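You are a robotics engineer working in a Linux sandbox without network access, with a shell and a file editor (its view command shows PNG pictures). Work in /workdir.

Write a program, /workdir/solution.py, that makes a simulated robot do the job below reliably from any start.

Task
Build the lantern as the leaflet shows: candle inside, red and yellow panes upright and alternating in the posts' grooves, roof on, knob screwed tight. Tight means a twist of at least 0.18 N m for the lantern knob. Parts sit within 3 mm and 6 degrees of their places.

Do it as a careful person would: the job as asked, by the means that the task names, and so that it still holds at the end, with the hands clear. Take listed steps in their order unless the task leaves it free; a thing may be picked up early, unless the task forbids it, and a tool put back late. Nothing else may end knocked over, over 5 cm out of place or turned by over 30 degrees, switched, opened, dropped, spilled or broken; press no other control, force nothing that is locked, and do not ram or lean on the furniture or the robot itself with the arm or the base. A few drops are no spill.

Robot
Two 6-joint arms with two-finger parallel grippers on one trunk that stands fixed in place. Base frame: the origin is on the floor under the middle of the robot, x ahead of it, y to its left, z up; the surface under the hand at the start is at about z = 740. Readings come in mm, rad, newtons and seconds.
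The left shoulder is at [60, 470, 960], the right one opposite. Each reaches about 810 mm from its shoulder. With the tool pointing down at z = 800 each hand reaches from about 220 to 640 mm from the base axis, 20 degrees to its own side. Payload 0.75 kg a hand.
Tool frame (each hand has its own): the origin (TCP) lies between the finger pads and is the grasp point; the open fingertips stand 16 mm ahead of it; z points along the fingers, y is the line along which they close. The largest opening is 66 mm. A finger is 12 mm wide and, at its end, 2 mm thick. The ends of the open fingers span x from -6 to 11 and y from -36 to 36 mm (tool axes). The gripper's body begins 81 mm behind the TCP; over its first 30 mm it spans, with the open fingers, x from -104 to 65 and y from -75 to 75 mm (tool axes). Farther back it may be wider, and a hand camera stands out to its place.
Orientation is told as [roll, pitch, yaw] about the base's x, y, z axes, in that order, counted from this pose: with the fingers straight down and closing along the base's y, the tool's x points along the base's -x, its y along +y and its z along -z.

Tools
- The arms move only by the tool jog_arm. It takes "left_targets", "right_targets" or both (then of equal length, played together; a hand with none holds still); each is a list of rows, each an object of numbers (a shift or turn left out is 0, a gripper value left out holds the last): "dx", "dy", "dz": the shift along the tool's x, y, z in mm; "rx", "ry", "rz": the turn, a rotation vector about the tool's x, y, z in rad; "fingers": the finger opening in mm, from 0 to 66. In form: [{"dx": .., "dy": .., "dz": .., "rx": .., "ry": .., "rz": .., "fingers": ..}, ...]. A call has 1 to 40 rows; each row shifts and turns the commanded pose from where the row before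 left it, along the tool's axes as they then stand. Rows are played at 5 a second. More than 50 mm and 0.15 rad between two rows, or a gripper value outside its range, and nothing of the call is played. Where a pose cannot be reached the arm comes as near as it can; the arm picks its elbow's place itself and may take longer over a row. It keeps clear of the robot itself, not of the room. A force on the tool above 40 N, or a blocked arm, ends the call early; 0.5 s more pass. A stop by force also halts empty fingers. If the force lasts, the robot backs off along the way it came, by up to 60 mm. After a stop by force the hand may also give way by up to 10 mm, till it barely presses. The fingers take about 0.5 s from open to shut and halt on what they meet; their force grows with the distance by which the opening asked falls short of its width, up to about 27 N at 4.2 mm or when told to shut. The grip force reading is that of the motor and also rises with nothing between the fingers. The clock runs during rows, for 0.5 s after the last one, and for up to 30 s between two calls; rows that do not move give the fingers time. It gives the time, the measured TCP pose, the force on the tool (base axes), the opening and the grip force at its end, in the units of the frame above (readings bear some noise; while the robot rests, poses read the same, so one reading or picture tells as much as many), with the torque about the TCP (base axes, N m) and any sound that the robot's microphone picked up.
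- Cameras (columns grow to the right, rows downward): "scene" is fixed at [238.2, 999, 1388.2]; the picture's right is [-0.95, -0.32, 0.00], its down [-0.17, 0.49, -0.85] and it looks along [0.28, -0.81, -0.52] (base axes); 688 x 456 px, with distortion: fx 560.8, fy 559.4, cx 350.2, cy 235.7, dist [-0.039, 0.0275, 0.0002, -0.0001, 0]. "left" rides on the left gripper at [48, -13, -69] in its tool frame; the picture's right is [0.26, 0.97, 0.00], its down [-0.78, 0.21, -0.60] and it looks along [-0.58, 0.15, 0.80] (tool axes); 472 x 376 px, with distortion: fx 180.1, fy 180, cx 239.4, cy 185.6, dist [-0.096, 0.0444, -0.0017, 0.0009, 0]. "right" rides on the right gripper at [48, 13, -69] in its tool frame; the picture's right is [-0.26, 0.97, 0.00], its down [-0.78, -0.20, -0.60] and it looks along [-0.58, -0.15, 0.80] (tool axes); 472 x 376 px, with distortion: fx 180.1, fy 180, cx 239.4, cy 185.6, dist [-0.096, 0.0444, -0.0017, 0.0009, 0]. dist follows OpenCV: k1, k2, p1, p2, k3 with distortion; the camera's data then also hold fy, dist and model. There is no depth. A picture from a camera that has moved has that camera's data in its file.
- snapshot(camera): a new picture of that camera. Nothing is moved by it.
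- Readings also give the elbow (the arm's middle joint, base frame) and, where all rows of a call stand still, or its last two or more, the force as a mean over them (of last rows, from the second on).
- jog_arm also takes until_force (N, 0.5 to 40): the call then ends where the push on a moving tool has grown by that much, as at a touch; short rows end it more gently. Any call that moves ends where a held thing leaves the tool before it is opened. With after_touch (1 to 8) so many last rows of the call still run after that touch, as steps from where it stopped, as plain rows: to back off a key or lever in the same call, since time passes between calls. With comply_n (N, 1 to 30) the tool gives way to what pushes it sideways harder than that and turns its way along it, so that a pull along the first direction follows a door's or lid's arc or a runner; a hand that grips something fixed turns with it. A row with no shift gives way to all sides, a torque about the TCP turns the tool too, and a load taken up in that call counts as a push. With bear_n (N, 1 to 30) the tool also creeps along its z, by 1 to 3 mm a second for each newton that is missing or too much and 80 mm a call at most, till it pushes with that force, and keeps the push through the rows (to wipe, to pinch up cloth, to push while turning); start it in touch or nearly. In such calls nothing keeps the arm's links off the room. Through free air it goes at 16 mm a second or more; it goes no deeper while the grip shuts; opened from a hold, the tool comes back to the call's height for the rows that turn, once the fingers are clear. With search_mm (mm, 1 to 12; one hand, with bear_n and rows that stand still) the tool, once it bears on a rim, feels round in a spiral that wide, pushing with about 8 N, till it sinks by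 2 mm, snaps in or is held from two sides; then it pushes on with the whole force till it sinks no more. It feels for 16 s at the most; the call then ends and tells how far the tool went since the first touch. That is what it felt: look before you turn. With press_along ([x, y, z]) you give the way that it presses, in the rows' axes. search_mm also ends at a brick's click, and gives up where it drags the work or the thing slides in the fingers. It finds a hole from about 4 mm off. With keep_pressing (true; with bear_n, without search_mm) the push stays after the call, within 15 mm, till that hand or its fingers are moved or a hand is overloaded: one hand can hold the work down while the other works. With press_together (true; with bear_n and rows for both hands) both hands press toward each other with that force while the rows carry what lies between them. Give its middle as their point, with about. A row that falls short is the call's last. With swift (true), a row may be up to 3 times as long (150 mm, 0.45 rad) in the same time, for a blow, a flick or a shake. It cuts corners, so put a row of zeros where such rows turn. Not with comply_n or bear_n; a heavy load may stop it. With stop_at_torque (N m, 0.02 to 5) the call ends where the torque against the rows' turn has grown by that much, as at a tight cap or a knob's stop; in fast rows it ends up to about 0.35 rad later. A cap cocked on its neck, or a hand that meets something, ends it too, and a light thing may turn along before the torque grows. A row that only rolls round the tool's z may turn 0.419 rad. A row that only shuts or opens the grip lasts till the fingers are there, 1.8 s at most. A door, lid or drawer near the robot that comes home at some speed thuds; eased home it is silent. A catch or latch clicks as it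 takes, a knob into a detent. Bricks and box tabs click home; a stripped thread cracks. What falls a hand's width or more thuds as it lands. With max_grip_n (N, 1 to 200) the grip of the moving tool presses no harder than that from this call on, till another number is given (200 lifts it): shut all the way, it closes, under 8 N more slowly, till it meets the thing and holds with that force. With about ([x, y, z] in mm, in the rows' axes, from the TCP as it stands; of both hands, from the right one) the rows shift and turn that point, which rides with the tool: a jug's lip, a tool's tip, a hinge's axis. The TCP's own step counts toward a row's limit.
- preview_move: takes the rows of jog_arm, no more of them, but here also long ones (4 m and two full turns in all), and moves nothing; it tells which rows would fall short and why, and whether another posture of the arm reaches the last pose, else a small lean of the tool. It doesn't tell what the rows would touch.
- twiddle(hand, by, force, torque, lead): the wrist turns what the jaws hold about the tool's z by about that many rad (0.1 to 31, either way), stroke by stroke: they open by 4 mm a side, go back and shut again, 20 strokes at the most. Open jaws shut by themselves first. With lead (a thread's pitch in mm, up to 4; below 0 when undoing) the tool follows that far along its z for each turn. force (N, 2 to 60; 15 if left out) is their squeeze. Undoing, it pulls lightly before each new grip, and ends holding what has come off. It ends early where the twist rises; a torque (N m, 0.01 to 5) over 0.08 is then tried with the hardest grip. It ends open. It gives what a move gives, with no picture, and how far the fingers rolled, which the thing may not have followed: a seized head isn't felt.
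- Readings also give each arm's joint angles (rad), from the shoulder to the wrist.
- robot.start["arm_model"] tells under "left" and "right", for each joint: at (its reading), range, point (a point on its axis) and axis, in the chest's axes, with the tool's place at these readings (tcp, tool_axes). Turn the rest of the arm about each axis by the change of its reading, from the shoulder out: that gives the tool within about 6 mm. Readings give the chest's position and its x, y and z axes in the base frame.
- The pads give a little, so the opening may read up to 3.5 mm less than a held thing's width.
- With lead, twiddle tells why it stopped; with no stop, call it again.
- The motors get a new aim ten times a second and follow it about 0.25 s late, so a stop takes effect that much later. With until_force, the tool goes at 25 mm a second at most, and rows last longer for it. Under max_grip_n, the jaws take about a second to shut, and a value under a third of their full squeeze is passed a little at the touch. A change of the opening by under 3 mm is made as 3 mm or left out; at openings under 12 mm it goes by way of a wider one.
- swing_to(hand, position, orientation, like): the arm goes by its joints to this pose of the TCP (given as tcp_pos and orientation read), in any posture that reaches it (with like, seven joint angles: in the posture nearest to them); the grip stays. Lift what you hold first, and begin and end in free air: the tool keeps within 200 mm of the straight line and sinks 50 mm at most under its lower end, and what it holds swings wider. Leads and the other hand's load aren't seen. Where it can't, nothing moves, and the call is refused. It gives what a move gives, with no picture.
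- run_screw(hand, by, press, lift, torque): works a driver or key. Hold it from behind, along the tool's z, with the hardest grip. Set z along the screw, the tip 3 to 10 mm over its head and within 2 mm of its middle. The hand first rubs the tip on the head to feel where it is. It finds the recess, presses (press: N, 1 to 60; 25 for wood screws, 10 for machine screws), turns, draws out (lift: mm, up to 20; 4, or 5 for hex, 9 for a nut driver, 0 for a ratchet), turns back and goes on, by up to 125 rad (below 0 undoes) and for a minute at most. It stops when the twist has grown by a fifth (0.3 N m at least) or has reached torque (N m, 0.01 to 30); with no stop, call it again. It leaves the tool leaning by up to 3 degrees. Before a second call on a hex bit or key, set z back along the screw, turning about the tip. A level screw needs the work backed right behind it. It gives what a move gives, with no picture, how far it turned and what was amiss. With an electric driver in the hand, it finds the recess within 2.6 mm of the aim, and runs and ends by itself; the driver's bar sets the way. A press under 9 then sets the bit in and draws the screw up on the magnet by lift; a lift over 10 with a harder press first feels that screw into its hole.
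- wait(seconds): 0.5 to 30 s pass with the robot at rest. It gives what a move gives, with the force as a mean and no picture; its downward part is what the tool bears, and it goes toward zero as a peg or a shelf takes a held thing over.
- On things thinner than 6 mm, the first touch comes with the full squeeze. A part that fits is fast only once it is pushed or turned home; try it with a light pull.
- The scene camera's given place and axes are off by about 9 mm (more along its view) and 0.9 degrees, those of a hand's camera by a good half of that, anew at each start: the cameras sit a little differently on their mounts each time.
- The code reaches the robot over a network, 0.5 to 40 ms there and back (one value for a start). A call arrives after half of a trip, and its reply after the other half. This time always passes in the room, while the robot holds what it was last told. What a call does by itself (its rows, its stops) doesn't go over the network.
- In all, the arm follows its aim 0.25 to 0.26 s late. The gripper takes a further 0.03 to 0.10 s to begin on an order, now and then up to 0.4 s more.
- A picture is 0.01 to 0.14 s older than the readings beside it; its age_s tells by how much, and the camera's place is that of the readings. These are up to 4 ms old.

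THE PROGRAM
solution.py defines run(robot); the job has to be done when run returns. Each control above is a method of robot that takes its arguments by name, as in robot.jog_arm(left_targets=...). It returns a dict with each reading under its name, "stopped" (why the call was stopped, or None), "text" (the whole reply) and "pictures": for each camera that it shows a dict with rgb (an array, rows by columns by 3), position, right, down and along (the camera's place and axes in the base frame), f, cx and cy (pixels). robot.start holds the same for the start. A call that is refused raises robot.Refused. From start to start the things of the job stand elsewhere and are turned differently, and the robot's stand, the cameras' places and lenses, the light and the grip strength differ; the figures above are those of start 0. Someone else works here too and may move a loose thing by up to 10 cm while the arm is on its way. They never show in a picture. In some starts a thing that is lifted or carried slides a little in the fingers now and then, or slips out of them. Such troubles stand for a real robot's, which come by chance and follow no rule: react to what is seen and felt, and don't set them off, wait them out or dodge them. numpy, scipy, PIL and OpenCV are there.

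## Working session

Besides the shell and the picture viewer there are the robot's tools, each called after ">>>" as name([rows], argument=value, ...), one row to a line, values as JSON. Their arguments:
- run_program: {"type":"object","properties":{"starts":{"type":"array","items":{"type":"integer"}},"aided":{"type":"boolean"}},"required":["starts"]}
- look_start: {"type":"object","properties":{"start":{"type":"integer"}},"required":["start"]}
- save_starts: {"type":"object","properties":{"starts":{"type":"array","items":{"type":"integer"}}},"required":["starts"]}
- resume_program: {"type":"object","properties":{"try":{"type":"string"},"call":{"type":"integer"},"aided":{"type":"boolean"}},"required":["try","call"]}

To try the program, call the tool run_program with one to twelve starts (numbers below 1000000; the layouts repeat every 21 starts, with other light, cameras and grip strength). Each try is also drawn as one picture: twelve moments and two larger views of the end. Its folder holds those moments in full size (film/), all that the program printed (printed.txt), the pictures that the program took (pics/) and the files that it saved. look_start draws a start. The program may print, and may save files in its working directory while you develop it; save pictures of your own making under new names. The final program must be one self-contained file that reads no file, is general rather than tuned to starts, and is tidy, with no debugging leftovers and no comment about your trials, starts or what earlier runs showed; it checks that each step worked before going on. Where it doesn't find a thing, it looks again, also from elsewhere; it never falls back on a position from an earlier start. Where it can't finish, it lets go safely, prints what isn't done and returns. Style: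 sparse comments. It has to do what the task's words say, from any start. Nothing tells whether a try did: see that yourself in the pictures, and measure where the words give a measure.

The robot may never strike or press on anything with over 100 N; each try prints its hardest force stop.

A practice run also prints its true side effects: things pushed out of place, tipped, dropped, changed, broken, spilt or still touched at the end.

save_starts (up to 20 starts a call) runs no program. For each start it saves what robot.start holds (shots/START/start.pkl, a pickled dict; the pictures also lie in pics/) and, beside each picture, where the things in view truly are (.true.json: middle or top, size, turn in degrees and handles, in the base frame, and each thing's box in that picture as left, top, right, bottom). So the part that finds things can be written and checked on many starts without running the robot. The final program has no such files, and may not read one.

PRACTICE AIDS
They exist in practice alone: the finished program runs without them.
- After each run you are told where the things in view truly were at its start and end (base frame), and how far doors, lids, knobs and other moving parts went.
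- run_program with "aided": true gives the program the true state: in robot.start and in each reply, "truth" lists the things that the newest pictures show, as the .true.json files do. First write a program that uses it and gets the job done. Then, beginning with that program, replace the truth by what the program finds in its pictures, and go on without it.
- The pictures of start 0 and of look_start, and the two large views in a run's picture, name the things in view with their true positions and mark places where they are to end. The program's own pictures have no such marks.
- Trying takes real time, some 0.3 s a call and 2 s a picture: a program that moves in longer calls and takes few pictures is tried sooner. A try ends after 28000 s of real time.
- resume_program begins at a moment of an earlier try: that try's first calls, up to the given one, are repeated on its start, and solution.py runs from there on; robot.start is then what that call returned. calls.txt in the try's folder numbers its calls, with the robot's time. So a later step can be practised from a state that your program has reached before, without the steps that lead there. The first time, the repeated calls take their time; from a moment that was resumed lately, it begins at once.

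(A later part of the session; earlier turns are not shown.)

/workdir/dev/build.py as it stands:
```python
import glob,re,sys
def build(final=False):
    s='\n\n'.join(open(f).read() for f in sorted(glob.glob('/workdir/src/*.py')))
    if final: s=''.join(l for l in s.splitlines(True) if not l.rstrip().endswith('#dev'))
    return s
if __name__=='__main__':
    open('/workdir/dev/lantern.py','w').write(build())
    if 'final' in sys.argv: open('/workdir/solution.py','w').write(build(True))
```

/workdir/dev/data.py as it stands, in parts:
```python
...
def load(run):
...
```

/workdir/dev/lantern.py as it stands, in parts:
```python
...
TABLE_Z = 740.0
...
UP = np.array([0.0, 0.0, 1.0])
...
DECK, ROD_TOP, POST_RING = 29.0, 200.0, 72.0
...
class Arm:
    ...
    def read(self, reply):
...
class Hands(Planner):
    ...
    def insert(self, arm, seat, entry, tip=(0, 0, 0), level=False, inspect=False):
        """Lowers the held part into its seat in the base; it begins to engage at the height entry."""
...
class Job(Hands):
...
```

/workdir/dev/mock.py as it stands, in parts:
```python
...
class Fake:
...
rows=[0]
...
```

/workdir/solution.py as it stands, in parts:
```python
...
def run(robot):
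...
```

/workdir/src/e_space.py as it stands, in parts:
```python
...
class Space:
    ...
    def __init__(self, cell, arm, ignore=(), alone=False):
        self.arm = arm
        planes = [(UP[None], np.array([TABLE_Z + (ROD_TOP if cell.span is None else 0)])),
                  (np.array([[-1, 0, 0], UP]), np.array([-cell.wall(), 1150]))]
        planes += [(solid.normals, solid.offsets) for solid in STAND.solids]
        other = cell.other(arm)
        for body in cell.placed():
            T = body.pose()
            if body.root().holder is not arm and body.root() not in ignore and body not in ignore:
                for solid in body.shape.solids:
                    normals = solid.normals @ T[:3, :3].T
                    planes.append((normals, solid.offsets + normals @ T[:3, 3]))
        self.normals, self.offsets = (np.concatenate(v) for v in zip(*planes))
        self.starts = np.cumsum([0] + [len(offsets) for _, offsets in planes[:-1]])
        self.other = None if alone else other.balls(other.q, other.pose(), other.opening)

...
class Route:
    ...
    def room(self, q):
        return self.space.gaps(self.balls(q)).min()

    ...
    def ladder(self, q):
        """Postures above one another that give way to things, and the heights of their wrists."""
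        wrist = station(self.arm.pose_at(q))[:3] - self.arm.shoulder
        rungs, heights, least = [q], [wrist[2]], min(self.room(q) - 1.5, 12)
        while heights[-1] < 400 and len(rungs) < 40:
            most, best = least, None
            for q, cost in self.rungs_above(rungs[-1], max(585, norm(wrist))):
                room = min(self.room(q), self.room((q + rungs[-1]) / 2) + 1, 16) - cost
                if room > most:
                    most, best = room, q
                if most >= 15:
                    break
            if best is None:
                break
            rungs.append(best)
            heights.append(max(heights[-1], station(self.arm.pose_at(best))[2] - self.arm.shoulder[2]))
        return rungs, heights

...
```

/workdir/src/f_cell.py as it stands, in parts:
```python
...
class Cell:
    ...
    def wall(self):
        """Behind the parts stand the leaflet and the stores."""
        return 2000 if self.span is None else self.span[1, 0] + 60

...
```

>>> run_program(starts=[0,2,3,5,6,7,8,9,10,12,14,15], aided=true)

```text
start 0: the program crashed; ended at 0 s after 0 calls; force stops 0; side effects: none; picture: runs/022_start0/film.png
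truly, at the start (base frame, mm): lantern base middle [613.0, 146.0, 840.0], turned -8.0 degrees; battery candle middle [643.0, -92.0, 775.0], turned 0.0 degrees; lantern post middle [364.0, 408.0, 811.0], turned -175.0 degrees; lantern post middle [369.0, 354.0, 811.0], turned -175.0 degrees; lantern post middle [374.0, 299.0, 811.0], turned -175.0 degrees; lantern post middle [413.0, 413.0, 811.0], turned -175.0 degrees; lantern post middle [419.0, 358.0, 811.0], turned -175.0 degrees; lantern post middle [424.0, 304.0, 811.0], turned -175.0 degrees; yellow lantern pane middle [354.0, 11.0, 802.0], turned -82.0 degrees; red lantern pane middle [366.0, -81.0, 802.0], turned -82.0 degrees; yellow lantern pane middle [379.0, -173.0, 802.0], turned -82.0 degrees; red lantern pane middle [417.0, 20.0, 802.0], turned -82.0 degrees; yellow lantern pane middle [430.0, -72.0, 802.0], turned -82.0 degrees; red lantern pane middle [443.0, -164.0, 802.0], turned -82.0 degrees; lantern roof middle [671.0, 443.0, 768.0], turned -77.0 degrees; lantern knob middle [564.0, -122.0, 754.0], turned 33.0 degrees
truly, at the end (base frame, mm): lantern base middle [613.0, 146.0, 840.0], turned -8.0 degrees; battery candle middle [643.0, -92.0, 775.0], turned 0.0 degrees; lantern post middle [364.0, 408.0, 811.0], turned -175.0 degrees; lantern post middle [369.0, 354.0, 811.0], turned -175.0 degrees; lantern post middle [374.0, 299.0, 811.0], turned -175.0 degrees; lantern post middle [413.0, 413.0, 811.0], turned -175.0 degrees; lantern post middle [419.0, 358.0, 811.0], turned -175.0 degrees; lantern post middle [424.0, 304.0, 811.0], turned -175.0 degrees; yellow lantern pane middle [354.0, 11.0, 802.0], turned -82.0 degrees; red lantern pane middle [366.0, -81.0, 802.0], turned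 -82.0 degrees; yellow lantern pane middle [379.0, -173.0, 802.0], turned -82.0 degrees; red lantern pane middle [417.0, 20.0, 802.0], turned -82.0 degrees; yellow lantern pane middle [430.0, -72.0, 802.0], turned -82.0 degrees; red lantern pane middle [443.0, -164.0, 802.0], turned -82.0 degrees; lantern roof middle [671.0, 443.0, 768.0], turned -77.0 degrees; lantern knob middle [564.0, -122.0, 754.0], turned 33.0 degrees
Traceback (most recent call last):
  File "solution.py", line 9, in run
    c.park(c.other(a))
    ~~~~~~^^^^^^^^^^^^
  File "/workdir/dev/lantern.py", line 1078, in park
    self.go(arm, T, make_way=False)
    ~~~~~~~^^^^^^^^^^^^^^^^^^^^^^^^
  File "/workdir/dev/lantern.py", line 1087, in go
    raise Trouble(f'the {arm.name} arm finds no free way')
lantern.Trouble: the right arm finds no free way

start 2: the program crashed; ended at 0 s after 0 calls; force stops 0; side effects: none; picture: runs/022_start2/film.png
truly, at the start (base frame, mm): lantern base middle [382.0, 6.0, 840.0], turned 177.0 degrees; battery candle middle [587.0, -21.0, 775.0], turned -146.0 degrees; lantern post middle [313.0, 357.0, 811.0], turned 174.0 degrees; lantern post middle [307.0, 303.0, 811.0], turned 174.0 degrees; lantern post middle [302.0, 248.0, 811.0], turned 174.0 degrees; lantern post middle [362.0, 353.0, 811.0], turned 174.0 degrees; lantern post middle [357.0, 298.0, 811.0], turned 174.0 degrees; lantern post middle [352.0, 243.0, 811.0], turned 174.0 degrees; yellow lantern pane middle [430.0, -259.0, 802.0], turned -69.0 degrees; red lantern pane middle [464.0, -345.0, 802.0], turned -69.0 degrees; yellow lantern pane middle [497.0, -432.0, 802.0], turned -69.0 degrees; red lantern pane middle [490.0, -235.0, 802.0], turned -69.0 degrees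; yellow lantern pane middle [523.0, -322.0, 802.0], turned -69.0 degrees; red lantern pane middle [557.0, -409.0, 802.0], turned -69.0 degrees; lantern roof middle [587.0, 280.0, 768.0], turned 64.0 degrees; lantern knob middle [597.0, -110.0, 754.0], turned 103.0 degrees
truly, at the end (base frame, mm): lantern base middle [382.0, 6.0, 840.0], turned 177.0 degrees; battery candle middle [587.0, -21.0, 775.0], turned -146.0 degrees; lantern post middle [313.0, 357.0, 811.0], turned 174.0 degrees; lantern post middle [307.0, 303.0, 811.0], turned 174.0 degrees; lantern post middle [302.0, 248.0, 811.0], turned 174.0 degrees; lantern post middle [362.0, 353.0, 811.0], turned 174.0 degrees; lantern post middle [357.0, 298.0, 811.0], turned 174.0 degrees; lantern post middle [352.0, 243.0, 811.0], turned 174.0 degrees; yellow lantern pane middle [430.0, -259.0, 802.0], turned -69.0 degrees; red lantern pane middle [464.0, -345.0, 802.0], turned -69.0 degrees; yellow lantern pane middle [497.0, -432.0, 802.0], turned -69.0 degrees; red lantern pane middle [490.0, -235.0, 802.0], turned -69.0 degrees; yellow lantern pane middle [523.0, -322.0, 802.0], turned -69.0 degrees; red lantern pane middle [557.0, -409.0, 802.0], turned -69.0 degrees; lantern roof middle [587.0, 280.0, 768.0], turned 64.0 degrees; lantern knob middle [597.0, -110.0, 754.0], turned 103.0 degrees
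Traceback (most recent call last):
  File "solution.py", line 9, in run
    c.park(c.other(a))
    ~~~~~~^^^^^^^^^^^^
  File "/workdir/dev/lantern.py", line 1078, in park
    self.go(arm, T, make_way=False)
    ~~~~~~~^^^^^^^^^^^^^^^^^^^^^^^^
  File "/workdir/dev/lantern.py", line 1087, in go
    raise Trouble(f'the {arm.name} arm finds no free way')
lantern.Trouble: the right arm finds no free way

start 3: the program crashed; ended at 0 s after 0 calls; force stops 0; side effects: none; picture: runs/022_start3/film.png
truly, at the start (base frame, mm): lantern base middle [589.0, 158.0, 840.0], turned -22.0 degrees; battery candle middle [677.0, -71.0, 775.0], turned -94.0 degrees; lantern post middle [384.0, 459.0, 811.0], turned 178.0 degrees; lantern post middle [382.0, 404.0, 811.0], turned 178.0 degrees; lantern post middle [379.0, 349.0, 811.0], turned 178.0 degrees; lantern post middle [434.0, 457.0, 811.0], turned 178.0 degrees; lantern post middle [432.0, 402.0, 811.0], turned 178.0 degrees; lantern post middle [429.0, 347.0, 811.0], turned 178.0 degrees; yellow lantern pane middle [379.0, -18.0, 802.0], turned -89.0 degrees; red lantern pane middle [379.0, -111.0, 802.0], turned -89.0 degrees; yellow lantern pane middle [380.0, -204.0, 802.0], turned -89.0 degrees; red lantern pane middle [443.0, -17.0, 802.0], turned -89.0 degrees; yellow lantern pane middle [443.0, -110.0, 802.0], turned -89.0 degrees; red lantern pane middle [444.0, -203.0, 802.0], turned -89.0 degrees; lantern roof middle [603.0, 462.0, 768.0], turned 84.0 degrees; lantern knob middle [527.0, -315.0, 754.0], turned 34.0 degrees
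truly, at the end (base frame, mm): lantern base middle [589.0, 158.0, 840.0], turned -22.0 degrees; battery candle middle [677.0, -71.0, 775.0], turned -94.0 degrees; lantern post middle [384.0, 459.0, 811.0], turned 178.0 degrees; lantern post middle [382.0, 404.0, 811.0], turned 178.0 degrees; lantern post middle [379.0, 349.0, 811.0], turned 178.0 degrees; lantern post middle [434.0, 457.0, 811.0], turned 178.0 degrees; lantern post middle [432.0, 402.0, 811.0], turned 178.0 degrees; lantern post middle [429.0, 347.0, 811.0], turned 178.0 degrees; yellow lantern pane middle [379.0, -18.0, 802.0], turned -89.0 degrees; red lantern pane middle [379.0, -111.0, 802.0], turned -89.0 degrees; yellow lantern pane middle [380.0, -204.0, 802.0], turned -89.0 degrees; red lantern pane middle [443.0, -17.0, 802.0], turned -89.0 degrees; yellow lantern pane middle [443.0, -110.0, 802.0], turned -89.0 degrees; red lantern pane middle [444.0, -203.0, 802.0], turned -89.0 degrees; lantern roof middle [603.0, 462.0, 768.0], turned 84.0 degrees; lantern knob middle [527.0, -315.0, 754.0], turned 34.0 degrees
Traceback (most recent call last):
  File "solution.py", line 9, in run
    c.park(c.other(a))
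    ~~~~~~^^^^^^^^^^^^
  File "/workdir/dev/lantern.py", line 1078, in park
    self.go(arm, T, make_way=False)
    ~~~~~~~^^^^^^^^^^^^^^^^^^^^^^^^
  File "/workdir/dev/lantern.py", line 1087, in go
    raise Trouble(f'the {arm.name} arm finds no free way')
lantern.Trouble: the right arm finds no free way

start 5: the program crashed; ended at 0 s after 0 calls; force stops 0; side effects: none; picture: runs/022_start5/film.png
truly, at the start (base frame, mm): lantern base middle [446.0, 83.0, 840.0], turned -160.0 degrees; battery candle middle [681.0, 83.0, 775.0], turned -178.0 degrees; lantern post middle [401.0, 359.0, 811.0], turned -178.0 degrees; lantern post middle [403.0, 304.0, 811.0], turned -178.0 degrees; lantern post middle [404.0, 249.0, 811.0], turned -178.0 degrees; lantern post middle [451.0, 360.0, 811.0], turned -178.0 degrees; lantern post middle [453.0, 305.0, 811.0], turned -178.0 degrees; lantern post middle [454.0, 250.0, 811.0], turned -178.0 degrees; yellow lantern pane middle [588.0, -196.0, 802.0], turned -102.0 degrees; red lantern pane middle [568.0, -286.0, 802.0], turned -102.0 degrees; yellow lantern pane middle [549.0, -377.0, 802.0], turned -102.0 degrees; red lantern pane middle [651.0, -209.0, 802.0], turned -102.0 degrees; yellow lantern pane middle [631.0, -300.0, 802.0], turned -102.0 degrees; red lantern pane middle [611.0, -391.0, 802.0], turned -102.0 degrees; lantern roof middle [639.0, 379.0, 768.0], turned 89.0 degrees; lantern knob middle [416.0, -78.0, 754.0], turned -40.0 degrees
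truly, at the end (base frame, mm): lantern base middle [446.0, 83.0, 840.0], turned -160.0 degrees; battery candle middle [681.0, 83.0, 775.0], turned -178.0 degrees; lantern post middle [401.0, 359.0, 811.0], turned -178.0 degrees; lantern post middle [403.0, 304.0, 811.0], turned -178.0 degrees; lantern post middle [404.0, 249.0, 811.0], turned -178.0 degrees; lantern post middle [451.0, 360.0, 811.0], turned -178.0 degrees; lantern post middle [453.0, 305.0, 811.0], turned -178.0 degrees; lantern post middle [454.0, 250.0, 811.0], turned -178.0 degrees; yellow lantern pane middle [588.0, -196.0, 802.0], turned -102.0 degrees; red lantern pane middle [568.0, -286.0, 802.0], turned -102.0 degrees; yellow lantern pane middle [549.0, -377.0, 802.0], turned -102.0 degrees; red lantern pane middle [651.0, -209.0, 802.0], turned -102.0 degrees; yellow lantern pane middle [631.0, -300.0, 802.0], turned -102.0 degrees; red lantern pane middle [611.0, -391.0, 802.0], turned -102.0 degrees; lantern roof middle [639.0, 379.0, 768.0], turned 89.0 degrees; lantern knob middle [416.0, -78.0, 754.0], turned -40.0 degrees
Traceback (most recent call last):
  File "solution.py", line 9, in run
    c.park(c.other(a))
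    ~~~~~~^^^^^^^^^^^^
  File "/workdir/dev/lantern.py", line 1078, in park
    self.go(arm, T, make_way=False)
    ~~~~~~~^^^^^^^^^^^^^^^^^^^^^^^^
  File "/workdir/dev/lantern.py", line 1087, in go
    raise Trouble(f'the {arm.name} arm finds no free way')
lantern.Trouble: the right arm finds no free way

start 6: the program crashed; ended at 0 s after 0 calls; force stops 0; side effects: none; picture: runs/022_start6/film.png
truly, at the start (base frame, mm): lantern base middle [617.0, 137.0, 840.0], turned -11.0 degrees; battery candle middle [437.0, 94.0, 775.0], turned 18.0 degrees; lantern post middle [402.0, 450.0, 811.0], turned -176.0 degrees; lantern post middle [406.0, 395.0, 811.0], turned -176.0 degrees; lantern post middle [410.0, 340.0, 811.0], turned -176.0 degrees; lantern post middle [452.0, 454.0, 811.0], turned -176.0 degrees; lantern post middle [456.0, 399.0, 811.0], turned -176.0 degrees; lantern post middle [460.0, 344.0, 811.0], turned -176.0 degrees; yellow lantern pane middle [415.0, -123.0, 802.0], turned -82.0 degrees; red lantern pane middle [428.0, -215.0, 802.0], turned -82.0 degrees; yellow lantern pane middle [441.0, -307.0, 802.0], turned -82.0 degrees; red lantern pane middle [479.0, -114.0, 802.0], turned -82.0 degrees; yellow lantern pane middle [491.0, -207.0, 802.0], turned -82.0 degrees; red lantern pane middle [504.0, -299.0, 802.0], turned -82.0 degrees; lantern roof middle [715.0, 462.0, 768.0], turned 167.0 degrees; lantern knob middle [432.0, 18.0, 754.0], turned -30.0 degrees
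truly, at the end (base frame, mm): lantern base middle [617.0, 137.0, 840.0], turned -11.0 degrees; battery candle middle [437.0, 94.0, 775.0], turned 18.0 degrees; lantern post middle [402.0, 450.0, 811.0], turned -176.0 degrees; lantern post middle [406.0, 395.0, 811.0], turned -176.0 degrees; lantern post middle [410.0, 340.0, 811.0], turned -176.0 degrees; lantern post middle [452.0, 454.0, 811.0], turned -176.0 degrees; lantern post middle [456.0, 399.0, 811.0], turned -176.0 degrees; lantern post middle [460.0, 344.0, 811.0], turned -176.0 degrees; yellow lantern pane middle [415.0, -123.0, 802.0], turned -82.0 degrees; red lantern pane middle [428.0, -215.0, 802.0], turned -82.0 degrees; yellow lantern pane middle [441.0, -307.0, 802.0], turned -82.0 degrees; red lantern pane middle [479.0, -114.0, 802.0], turned -82.0 degrees; yellow lantern pane middle [491.0, -207.0, 802.0], turned -82.0 degrees; red lantern pane middle [504.0, -299.0, 802.0], turned -82.0 degrees; lantern roof middle [715.0, 462.0, 768.0], turned 167.0 degrees; lantern knob middle [432.0, 18.0, 754.0], turned -30.0 degrees
Traceback (most recent call last):
  File "solution.py", line 9, in run
    c.park(c.other(a))
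    ~~~~~~^^^^^^^^^^^^
  File "/workdir/dev/lantern.py", line 1078, in park
    self.go(arm, T, make_way=False)
    ~~~~~~~^^^^^^^^^^^^^^^^^^^^^^^^
  File "/workdir/dev/lantern.py", line 1087, in go
    raise Trouble(f'the {arm.name} arm finds no free way')
lantern.Trouble: the right arm finds no free way

start 7: the program crashed; ended at 0 s after 0 calls; force stops 0; side effects: none; picture: runs/022_start7/film.png
truly, at the start (base frame, mm): lantern base middle [632.0, -113.0, 840.0], turned 81.0 degrees; battery candle middle [342.0, -133.0, 775.0], turned 167.0 degrees; lantern post middle [359.0, 394.0, 811.0], turned 176.0 degrees; lantern post middle [355.0, 339.0, 811.0], turned 176.0 degrees; lantern post middle [352.0, 284.0, 811.0], turned 176.0 degrees; lantern post middle [409.0, 390.0, 811.0], turned 176.0 degrees; lantern post middle [405.0, 335.0, 811.0], turned 176.0 degrees; lantern post middle [402.0, 280.0, 811.0], turned 176.0 degrees; yellow lantern pane middle [404.0, -50.0, 802.0], turned -92.0 degrees; red lantern pane middle [401.0, -143.0, 802.0], turned -92.0 degrees; yellow lantern pane middle [399.0, -236.0, 802.0], turned -92.0 degrees; red lantern pane middle [468.0, -52.0, 802.0], turned -92.0 degrees; yellow lantern pane middle [465.0, -145.0, 802.0], turned -92.0 degrees; red lantern pane middle [463.0, -238.0, 802.0], turned -92.0 degrees; lantern roof middle [606.0, 158.0, 768.0], turned -103.0 degrees; lantern knob middle [595.0, -351.0, 754.0], turned 68.0 degrees
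truly, at the end (base frame, mm): lantern base middle [632.0, -113.0, 840.0], turned 81.0 degrees; battery candle middle [342.0, -133.0, 775.0], turned 167.0 degrees; lantern post middle [359.0, 394.0, 811.0], turned 176.0 degrees; lantern post middle [355.0, 339.0, 811.0], turned 176.0 degrees; lantern post middle [352.0, 284.0, 811.0], turned 176.0 degrees; lantern post middle [409.0, 390.0, 811.0], turned 176.0 degrees; lantern post middle [405.0, 335.0, 811.0], turned 176.0 degrees; lantern post middle [402.0, 280.0, 811.0], turned 176.0 degrees; yellow lantern pane middle [404.0, -50.0, 802.0], turned -92.0 degrees; red lantern pane middle [401.0, -143.0, 802.0], turned -92.0 degrees; yellow lantern pane middle [399.0, -236.0, 802.0], turned -92.0 degrees; red lantern pane middle [468.0, -52.0, 802.0], turned -92.0 degrees; yellow lantern pane middle [465.0, -145.0, 802.0], turned -92.0 degrees; red lantern pane middle [463.0, -238.0, 802.0], turned -92.0 degrees; lantern roof middle [606.0, 158.0, 768.0], turned -103.0 degrees; lantern knob middle [595.0, -351.0, 754.0], turned 68.0 degrees
Traceback (most recent call last):
  File "solution.py", line 9, in run
    c.park(c.other(a))
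    ~~~~~~^^^^^^^^^^^^
  File "/workdir/dev/lantern.py", line 1078, in park
    self.go(arm, T, make_way=False)
    ~~~~~~~^^^^^^^^^^^^^^^^^^^^^^^^
  File "/workdir/dev/lantern.py", line 1087, in go
    raise Trouble(f'the {arm.name} arm finds no free way')
lantern.Trouble: the right arm finds no free way

start 8: the program crashed; ended at 0 s after 0 calls; force stops 0; side effects: none; picture: runs/022_start8/film.png
truly, at the start (base frame, mm): lantern base middle [614.0, 88.0, 840.0], turned 76.0 degrees; battery candle middle [466.0, 112.0, 775.0], turned 41.0 degrees; lantern post middle [392.0, 338.0, 811.0], turned -180.0 degrees; lantern post middle [392.0, 283.0, 811.0], turned -180.0 degrees; lantern post middle [392.0, 228.0, 811.0], turned -180.0 degrees; lantern post middle [442.0, 338.0, 811.0], turned -180.0 degrees; lantern post middle [442.0, 283.0, 811.0], turned -180.0 degrees; lantern post middle [442.0, 228.0, 811.0], turned -180.0 degrees; yellow lantern pane middle [469.0, -148.0, 802.0], turned -73.0 degrees; red lantern pane middle [497.0, -237.0, 802.0], turned -73.0 degrees; yellow lantern pane middle [525.0, -325.0, 802.0], turned -73.0 degrees; red lantern pane middle [530.0, -129.0, 802.0], turned -73.0 degrees; yellow lantern pane middle [558.0, -217.0, 802.0], turned -73.0 degrees; red lantern pane middle [586.0, -306.0, 802.0], turned -73.0 degrees; lantern roof middle [622.0, 402.0, 768.0], turned 5.0 degrees; lantern knob middle [417.0, -14.0, 754.0], turned -67.0 degrees
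truly, at the end (base frame, mm): lantern base middle [614.0, 88.0, 840.0], turned 76.0 degrees; battery candle middle [466.0, 112.0, 775.0], turned 41.0 degrees; lantern post middle [392.0, 338.0, 811.0], turned -180.0 degrees; lantern post middle [392.0, 283.0, 811.0], turned -180.0 degrees; lantern post middle [392.0, 228.0, 811.0], turned -180.0 degrees; lantern post middle [442.0, 338.0, 811.0], turned -180.0 degrees; lantern post middle [442.0, 283.0, 811.0], turned -180.0 degrees; lantern post middle [442.0, 228.0, 811.0], turned -180.0 degrees; yellow lantern pane middle [469.0, -148.0, 802.0], turned -73.0 degrees; red lantern pane middle [497.0, -237.0, 802.0], turned -73.0 degrees; yellow lantern pane middle [525.0, -325.0, 802.0], turned -73.0 degrees; red lantern pane middle [530.0, -129.0, 802.0], turned -73.0 degrees; yellow lantern pane middle [558.0, -217.0, 802.0], turned -73.0 degrees; red lantern pane middle [586.0, -306.0, 802.0], turned -73.0 degrees; lantern roof middle [622.0, 402.0, 768.0], turned 5.0 degrees; lantern knob middle [417.0, -14.0, 754.0], turned -67.0 degrees
Traceback (most recent call last):
  File "solution.py", line 9, in run
    c.park(c.other(a))
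    ~~~~~~^^^^^^^^^^^^
  File "/workdir/dev/lantern.py", line 1078, in park
    self.go(arm, T, make_way=False)
    ~~~~~~~^^^^^^^^^^^^^^^^^^^^^^^^
  File "/workdir/dev/lantern.py", line 1087, in go
    raise Trouble(f'the {arm.name} arm finds no free way')
lantern.Trouble: the right arm finds no free way

start 9: the program crashed; ended at 0 s after 0 calls; force stops 0; side effects: none; picture: runs/022_start9/film.png
truly, at the start (base frame, mm): lantern base middle [578.0, -15.0, 840.0], turned -110.0 degrees; battery candle middle [721.0, -214.0, 775.0], turned -169.0 degrees; lantern post middle [500.0, 284.0, 811.0], turned 180.0 degrees; lantern post middle [500.0, 229.0, 811.0], turned 180.0 degrees; lantern post middle [500.0, 174.0, 811.0], turned 180.0 degrees; lantern post middle [550.0, 283.0, 811.0], turned 180.0 degrees; lantern post middle [550.0, 228.0, 811.0], turned 180.0 degrees; lantern post middle [550.0, 173.0, 811.0], turned 180.0 degrees; yellow lantern pane middle [500.0, -228.0, 802.0], turned -94.0 degrees; red lantern pane middle [493.0, -321.0, 802.0], turned -94.0 degrees; yellow lantern pane middle [486.0, -414.0, 802.0], turned -94.0 degrees; red lantern pane middle [564.0, -233.0, 802.0], turned -94.0 degrees; yellow lantern pane middle [557.0, -325.0, 802.0], turned -94.0 degrees; red lantern pane middle [550.0, -418.0, 802.0], turned -94.0 degrees; lantern roof middle [714.0, 258.0, 768.0], turned -83.0 degrees; lantern knob middle [646.0, -256.0, 754.0], turned -55.0 degrees
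truly, at the end (base frame, mm): lantern base middle [578.0, -15.0, 840.0], turned -110.0 degrees; battery candle middle [721.0, -214.0, 775.0], turned -169.0 degrees; lantern post middle [500.0, 284.0, 811.0], turned 180.0 degrees; lantern post middle [500.0, 229.0, 811.0], turned 180.0 degrees; lantern post middle [500.0, 174.0, 811.0], turned 180.0 degrees; lantern post middle [550.0, 283.0, 811.0], turned 180.0 degrees; lantern post middle [550.0, 228.0, 811.0], turned 180.0 degrees; lantern post middle [550.0, 173.0, 811.0], turned 180.0 degrees; yellow lantern pane middle [500.0, -228.0, 802.0], turned -94.0 degrees; red lantern pane middle [493.0, -321.0, 802.0], turned -94.0 degrees; yellow lantern pane middle [486.0, -414.0, 802.0], turned -94.0 degrees; red lantern pane middle [564.0, -233.0, 802.0], turned -94.0 degrees; yellow lantern pane middle [557.0, -325.0, 802.0], turned -94.0 degrees; red lantern pane middle [550.0, -418.0, 802.0], turned -94.0 degrees; lantern roof middle [714.0, 258.0, 768.0], turned -83.0 degrees; lantern knob middle [646.0, -256.0, 754.0], turned -55.0 degrees
Traceback (most recent call last):
  File "solution.py", line 9, in run
    c.park(c.other(a))
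    ~~~~~~^^^^^^^^^^^^
  File "/workdir/dev/lantern.py", line 1078, in park
    self.go(arm, T, make_way=False)
    ~~~~~~~^^^^^^^^^^^^^^^^^^^^^^^^
  File "/workdir/dev/lantern.py", line 1087, in go
    raise Trouble(f'the {arm.name} arm finds no free way')
lantern.Trouble: the right arm finds no free way

start 10: the program crashed; ended at 0 s after 0 calls; force stops 0; side effects: none; picture: runs/022_start10/film.png
truly, at the start (base frame, mm): lantern base middle [557.0, 245.0, 840.0], turned -25.0 degrees; battery candle middle [630.0, -112.0, 775.0], turned -23.0 degrees; lantern post middle [341.0, 548.0, 811.0], turned 177.0 degrees; lantern post middle [339.0, 493.0, 811.0], turned 177.0 degrees; lantern post middle [336.0, 438.0, 811.0], turned 177.0 degrees; lantern post middle [391.0, 545.0, 811.0], turned 177.0 degrees; lantern post middle [389.0, 490.0, 811.0], turned 177.0 degrees; lantern post middle [386.0, 435.0, 811.0], turned 177.0 degrees; yellow lantern pane middle [393.0, -48.0, 802.0], turned -88.0 degrees; red lantern pane middle [397.0, -141.0, 802.0], turned -88.0 degrees; yellow lantern pane middle [400.0, -234.0, 802.0], turned -88.0 degrees; red lantern pane middle [457.0, -45.0, 802.0], turned -88.0 degrees; yellow lantern pane middle [460.0, -138.0, 802.0], turned -88.0 degrees; red lantern pane middle [464.0, -231.0, 802.0], turned -88.0 degrees; lantern roof middle [570.0, 497.0, 768.0], turned -173.0 degrees; lantern knob middle [482.0, 46.0, 754.0], turned -175.0 degrees
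truly, at the end (base frame, mm): lantern base middle [557.0, 245.0, 840.0], turned -25.0 degrees; battery candle middle [630.0, -112.0, 775.0], turned -23.0 degrees; lantern post middle [341.0, 548.0, 811.0], turned 177.0 degrees; lantern post middle [339.0, 493.0, 811.0], turned 177.0 degrees; lantern post middle [336.0, 438.0, 811.0], turned 177.0 degrees; lantern post middle [391.0, 545.0, 811.0], turned 177.0 degrees; lantern post middle [389.0, 490.0, 811.0], turned 177.0 degrees; lantern post middle [386.0, 435.0, 811.0], turned 177.0 degrees; yellow lantern pane middle [393.0, -48.0, 802.0], turned -88.0 degrees; red lantern pane middle [397.0, -141.0, 802.0], turned -88.0 degrees; yellow lantern pane middle [400.0, -234.0, 802.0], turned -88.0 degrees; red lantern pane middle [457.0, -45.0, 802.0], turned -88.0 degrees; yellow lantern pane middle [460.0, -138.0, 802.0], turned -88.0 degrees; red lantern pane middle [464.0, -231.0, 802.0], turned -88.0 degrees; lantern roof middle [570.0, 497.0, 768.0], turned -173.0 degrees; lantern knob middle [482.0, 46.0, 754.0], turned -175.0 degrees
Traceback (most recent call last):
  File "solution.py", line 9, in run
    c.park(c.other(a))
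    ~~~~~~^^^^^^^^^^^^
  File "/workdir/dev/lantern.py", line 1078, in park
    self.go(arm, T, make_way=False)
    ~~~~~~~^^^^^^^^^^^^^^^^^^^^^^^^
  File "/workdir/dev/lantern.py", line 1087, in go
    raise Trouble(f'the {arm.name} arm finds no free way')
lantern.Trouble: the right arm finds no free way

start 12: the program crashed; ended at 0 s after 0 calls; force stops 0; side effects: none; picture: runs/022_start12/film.png
truly, at the start (base frame, mm): lantern base middle [635.0, 112.0, 840.0], turned -86.0 degrees; battery candle middle [690.0, -76.0, 775.0], turned 12.0 degrees; lantern post middle [411.0, 453.0, 811.0], turned -163.0 degrees; lantern post middle [427.0, 400.0, 811.0], turned -163.0 degrees; lantern post middle [443.0, 347.0, 811.0], turned -163.0 degrees; lantern post middle [459.0, 467.0, 811.0], turned -163.0 degrees; lantern post middle [475.0, 414.0, 811.0], turned -163.0 degrees; lantern post middle [491.0, 361.0, 811.0], turned -163.0 degrees; yellow lantern pane middle [426.0, -91.0, 802.0], turned -85.0 degrees; red lantern pane middle [433.0, -184.0, 802.0], turned -85.0 degrees; yellow lantern pane middle [441.0, -277.0, 802.0], turned -85.0 degrees; red lantern pane middle [490.0, -86.0, 802.0], turned -85.0 degrees; yellow lantern pane middle [497.0, -179.0, 802.0], turned -85.0 degrees; red lantern pane middle [504.0, -272.0, 802.0], turned -85.0 degrees; lantern roof middle [677.0, 486.0, 768.0], turned -17.0 degrees; lantern knob middle [600.0, -83.0, 754.0], turned -108.0 degrees
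truly, at the end (base frame, mm): lantern base middle [635.0, 112.0, 840.0], turned -86.0 degrees; battery candle middle [690.0, -76.0, 775.0], turned 12.0 degrees; lantern post middle [411.0, 453.0, 811.0], turned -163.0 degrees; lantern post middle [427.0, 400.0, 811.0], turned -163.0 degrees; lantern post middle [443.0, 347.0, 811.0], turned -163.0 degrees; lantern post middle [459.0, 467.0, 811.0], turned -163.0 degrees; lantern post middle [475.0, 414.0, 811.0], turned -163.0 degrees; lantern post middle [491.0, 361.0, 811.0], turned -163.0 degrees; yellow lantern pane middle [426.0, -91.0, 802.0], turned -85.0 degrees; red lantern pane middle [433.0, -184.0, 802.0], turned -85.0 degrees; yellow lantern pane middle [441.0, -277.0, 802.0], turned -85.0 degrees; red lantern pane middle [490.0, -86.0, 802.0], turned -85.0 degrees; yellow lantern pane middle [497.0, -179.0, 802.0], turned -85.0 degrees; red lantern pane middle [504.0, -272.0, 802.0], turned -85.0 degrees; lantern roof middle [677.0, 486.0, 768.0], turned -17.0 degrees; lantern knob middle [600.0, -83.0, 754.0], turned -108.0 degrees
Traceback (most recent call last):
  File "solution.py", line 9, in run
    c.park(c.other(a))
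    ~~~~~~^^^^^^^^^^^^
  File "/workdir/dev/lantern.py", line 1078, in park
    self.go(arm, T, make_way=False)
    ~~~~~~~^^^^^^^^^^^^^^^^^^^^^^^^
  File "/workdir/dev/lantern.py", line 1087, in go
    raise Trouble(f'the {arm.name} arm finds no free way')
lantern.Trouble: the right arm finds no free way

start 14: the program crashed; ended at 0 s after 0 calls; force stops 0; side effects: none; picture: runs/022_start14/film.png
truly, at the start (base frame, mm): lantern base middle [633.0, 238.0, 840.0], turned -119.0 degrees; battery candle middle [435.0, 282.0, 775.0], turned -15.0 degrees; lantern post middle [390.0, 462.0, 811.0], turned -177.0 degrees; lantern post middle [393.0, 407.0, 811.0], turned -177.0 degrees; lantern post middle [396.0, 352.0, 811.0], turned -177.0 degrees; lantern post middle [440.0, 465.0, 811.0], turned -177.0 degrees; lantern post middle [443.0, 410.0, 811.0], turned -177.0 degrees; lantern post middle [446.0, 355.0, 811.0], turned -177.0 degrees; yellow lantern pane middle [382.0, 28.0, 802.0], turned -93.0 degrees; red lantern pane middle [377.0, -65.0, 802.0], turned -93.0 degrees; yellow lantern pane middle [372.0, -158.0, 802.0], turned -93.0 degrees; red lantern pane middle [446.0, 25.0, 802.0], turned -93.0 degrees; yellow lantern pane middle [441.0, -68.0, 802.0], turned -93.0 degrees; red lantern pane middle [436.0, -161.0, 802.0], turned -93.0 degrees; lantern roof middle [640.0, 579.0, 768.0], turned 90.0 degrees; lantern knob middle [607.0, -119.0, 754.0], turned 20.0 degrees
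truly, at the end (base frame, mm): lantern base middle [633.0, 238.0, 840.0], turned -119.0 degrees; battery candle middle [435.0, 282.0, 775.0], turned -15.0 degrees; lantern post middle [390.0, 462.0, 811.0], turned -177.0 degrees; lantern post middle [393.0, 407.0, 811.0], turned -177.0 degrees; lantern post middle [396.0, 352.0, 811.0], turned -177.0 degrees; lantern post middle [440.0, 465.0, 811.0], turned -177.0 degrees; lantern post middle [443.0, 410.0, 811.0], turned -177.0 degrees; lantern post middle [446.0, 355.0, 811.0], turned -177.0 degrees; yellow lantern pane middle [382.0, 28.0, 802.0], turned -93.0 degrees; red lantern pane middle [377.0, -65.0, 802.0], turned -93.0 degrees; yellow lantern pane middle [372.0, -158.0, 802.0], turned -93.0 degrees; red lantern pane middle [446.0, 25.0, 802.0], turned -93.0 degrees; yellow lantern pane middle [441.0, -68.0, 802.0], turned -93.0 degrees; red lantern pane middle [436.0, -161.0, 802.0], turned -93.0 degrees; lantern roof middle [640.0, 579.0, 768.0], turned 90.0 degrees; lantern knob middle [607.0, -119.0, 754.0], turned 20.0 degrees
Traceback (most recent call last):
  File "solution.py", line 9, in run
    c.park(c.other(a))
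    ~~~~~~^^^^^^^^^^^^
  File "/workdir/dev/lantern.py", line 1078, in park
    self.go(arm, T, make_way=False)
    ~~~~~~~^^^^^^^^^^^^^^^^^^^^^^^^
  File "/workdir/dev/lantern.py", line 1087, in go
    raise Trouble(f'the {arm.name} arm finds no free way')
lantern.Trouble: the right arm finds no free way

start 15: the program crashed; ended at 0 s after 0 calls; force stops 0; side effects: none; picture: runs/022_start15/film.png
truly, at the start (base frame, mm): lantern base middle [526.0, 251.0, 840.0], turned 168.0 degrees; battery candle middle [633.0, 12.0, 775.0], turned 110.0 degrees; lantern post middle [373.0, 536.0, 811.0], turned 173.0 degrees; lantern post middle [366.0, 482.0, 811.0], turned 173.0 degrees; lantern post middle [358.0, 427.0, 811.0], turned 173.0 degrees; lantern post middle [422.0, 530.0, 811.0], turned 173.0 degrees; lantern post middle [415.0, 475.0, 811.0], turned 173.0 degrees; lantern post middle [408.0, 421.0, 811.0], turned 173.0 degrees; yellow lantern pane middle [416.0, 25.0, 802.0], turned -71.0 degrees; red lantern pane middle [447.0, -62.0, 802.0], turned -71.0 degrees; yellow lantern pane middle [478.0, -150.0, 802.0], turned -71.0 degrees; red lantern pane middle [477.0, 46.0, 802.0], turned -71.0 degrees; yellow lantern pane middle [507.0, -41.0, 802.0], turned -71.0 degrees; red lantern pane middle [538.0, -129.0, 802.0], turned -71.0 degrees; lantern roof middle [579.0, 497.0, 768.0], turned 85.0 degrees; lantern knob middle [384.0, -241.0, 754.0], turned -83.0 degrees
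truly, at the end (base frame, mm): lantern base middle [526.0, 251.0, 840.0], turned 168.0 degrees; battery candle middle [633.0, 12.0, 775.0], turned 110.0 degrees; lantern post middle [373.0, 536.0, 811.0], turned 173.0 degrees; lantern post middle [366.0, 482.0, 811.0], turned 173.0 degrees; lantern post middle [358.0, 427.0, 811.0], turned 173.0 degrees; lantern post middle [422.0, 530.0, 811.0], turned 173.0 degrees; lantern post middle [415.0, 475.0, 811.0], turned 173.0 degrees; lantern post middle [408.0, 421.0, 811.0], turned 173.0 degrees; yellow lantern pane middle [416.0, 25.0, 802.0], turned -71.0 degrees; red lantern pane middle [447.0, -62.0, 802.0], turned -71.0 degrees; yellow lantern pane middle [478.0, -150.0, 802.0], turned -71.0 degrees; red lantern pane middle [477.0, 46.0, 802.0], turned -71.0 degrees; yellow lantern pane middle [507.0, -41.0, 802.0], turned -71.0 degrees; red lantern pane middle [538.0, -129.0, 802.0], turned -71.0 degrees; lantern roof middle [579.0, 497.0, 768.0], turned 85.0 degrees; lantern knob middle [384.0, -241.0, 754.0], turned -83.0 degrees
Traceback (most recent call last):
  File "solution.py", line 9, in run
    c.park(c.other(a))
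    ~~~~~~^^^^^^^^^^^^
  File "/workdir/dev/lantern.py", line 1078, in park
    self.go(arm, T, make_way=False)
    ~~~~~~~^^^^^^^^^^^^^^^^^^^^^^^^
  File "/workdir/dev/lantern.py", line 1087, in go
    raise Trouble(f'the {arm.name} arm finds no free way')
lantern.Trouble: the right arm finds no free way
```

```bash
cd /workdir && python3 - <<'E'
p='src/e_space.py'; s=open(p).read()
a=s.index("        planes = [(UP[None]"); b=s.index("        planes += [(solid")
s=s[:a]+"""        wall = np.array([[-1, 0, 0], UP]), np.array([-240, TABLE_Z + ROD_TOP] if cell.span is None else [-cell.wall(), 1150])
        planes = [(UP[None], np.array([TABLE_Z])), wall]
"""+s[b:]
s=s.replace("min(self.room(q) - 1.5, 12)","min(self.room(q) - 1.5, 6)")
open(p,'w').write(s)
p='src/f_cell.py'; s=open(p).read()
s=s.replace("return 2000 if self.span is None else self.span[1, 0] + 60","return self.span[1, 0] + 60")
open(p,'w').write(s)
E
python3 dev/build.py; cd dev; python3 - <<'E'
from dc import *
sys.path.insert(0,'/workdir'); import solution as S
Job.picture=lambda *a:None; Rec.save=lambda s:None
for s in range(20): rows[0]=0; S.run(Fake(pickle.load(open(f'/workdir/shots/{s}/start.pkl','rb')))); print(rows[0]/5,end=' ')
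E
```

```text
58.6 58.4 59.6 59.4 59.2 59.2 58.4 59.6 59.8 59.2 58.8 55.8 57.2 58.2 58.2 52.6 58.4 57.6 53.8 58.2 
```

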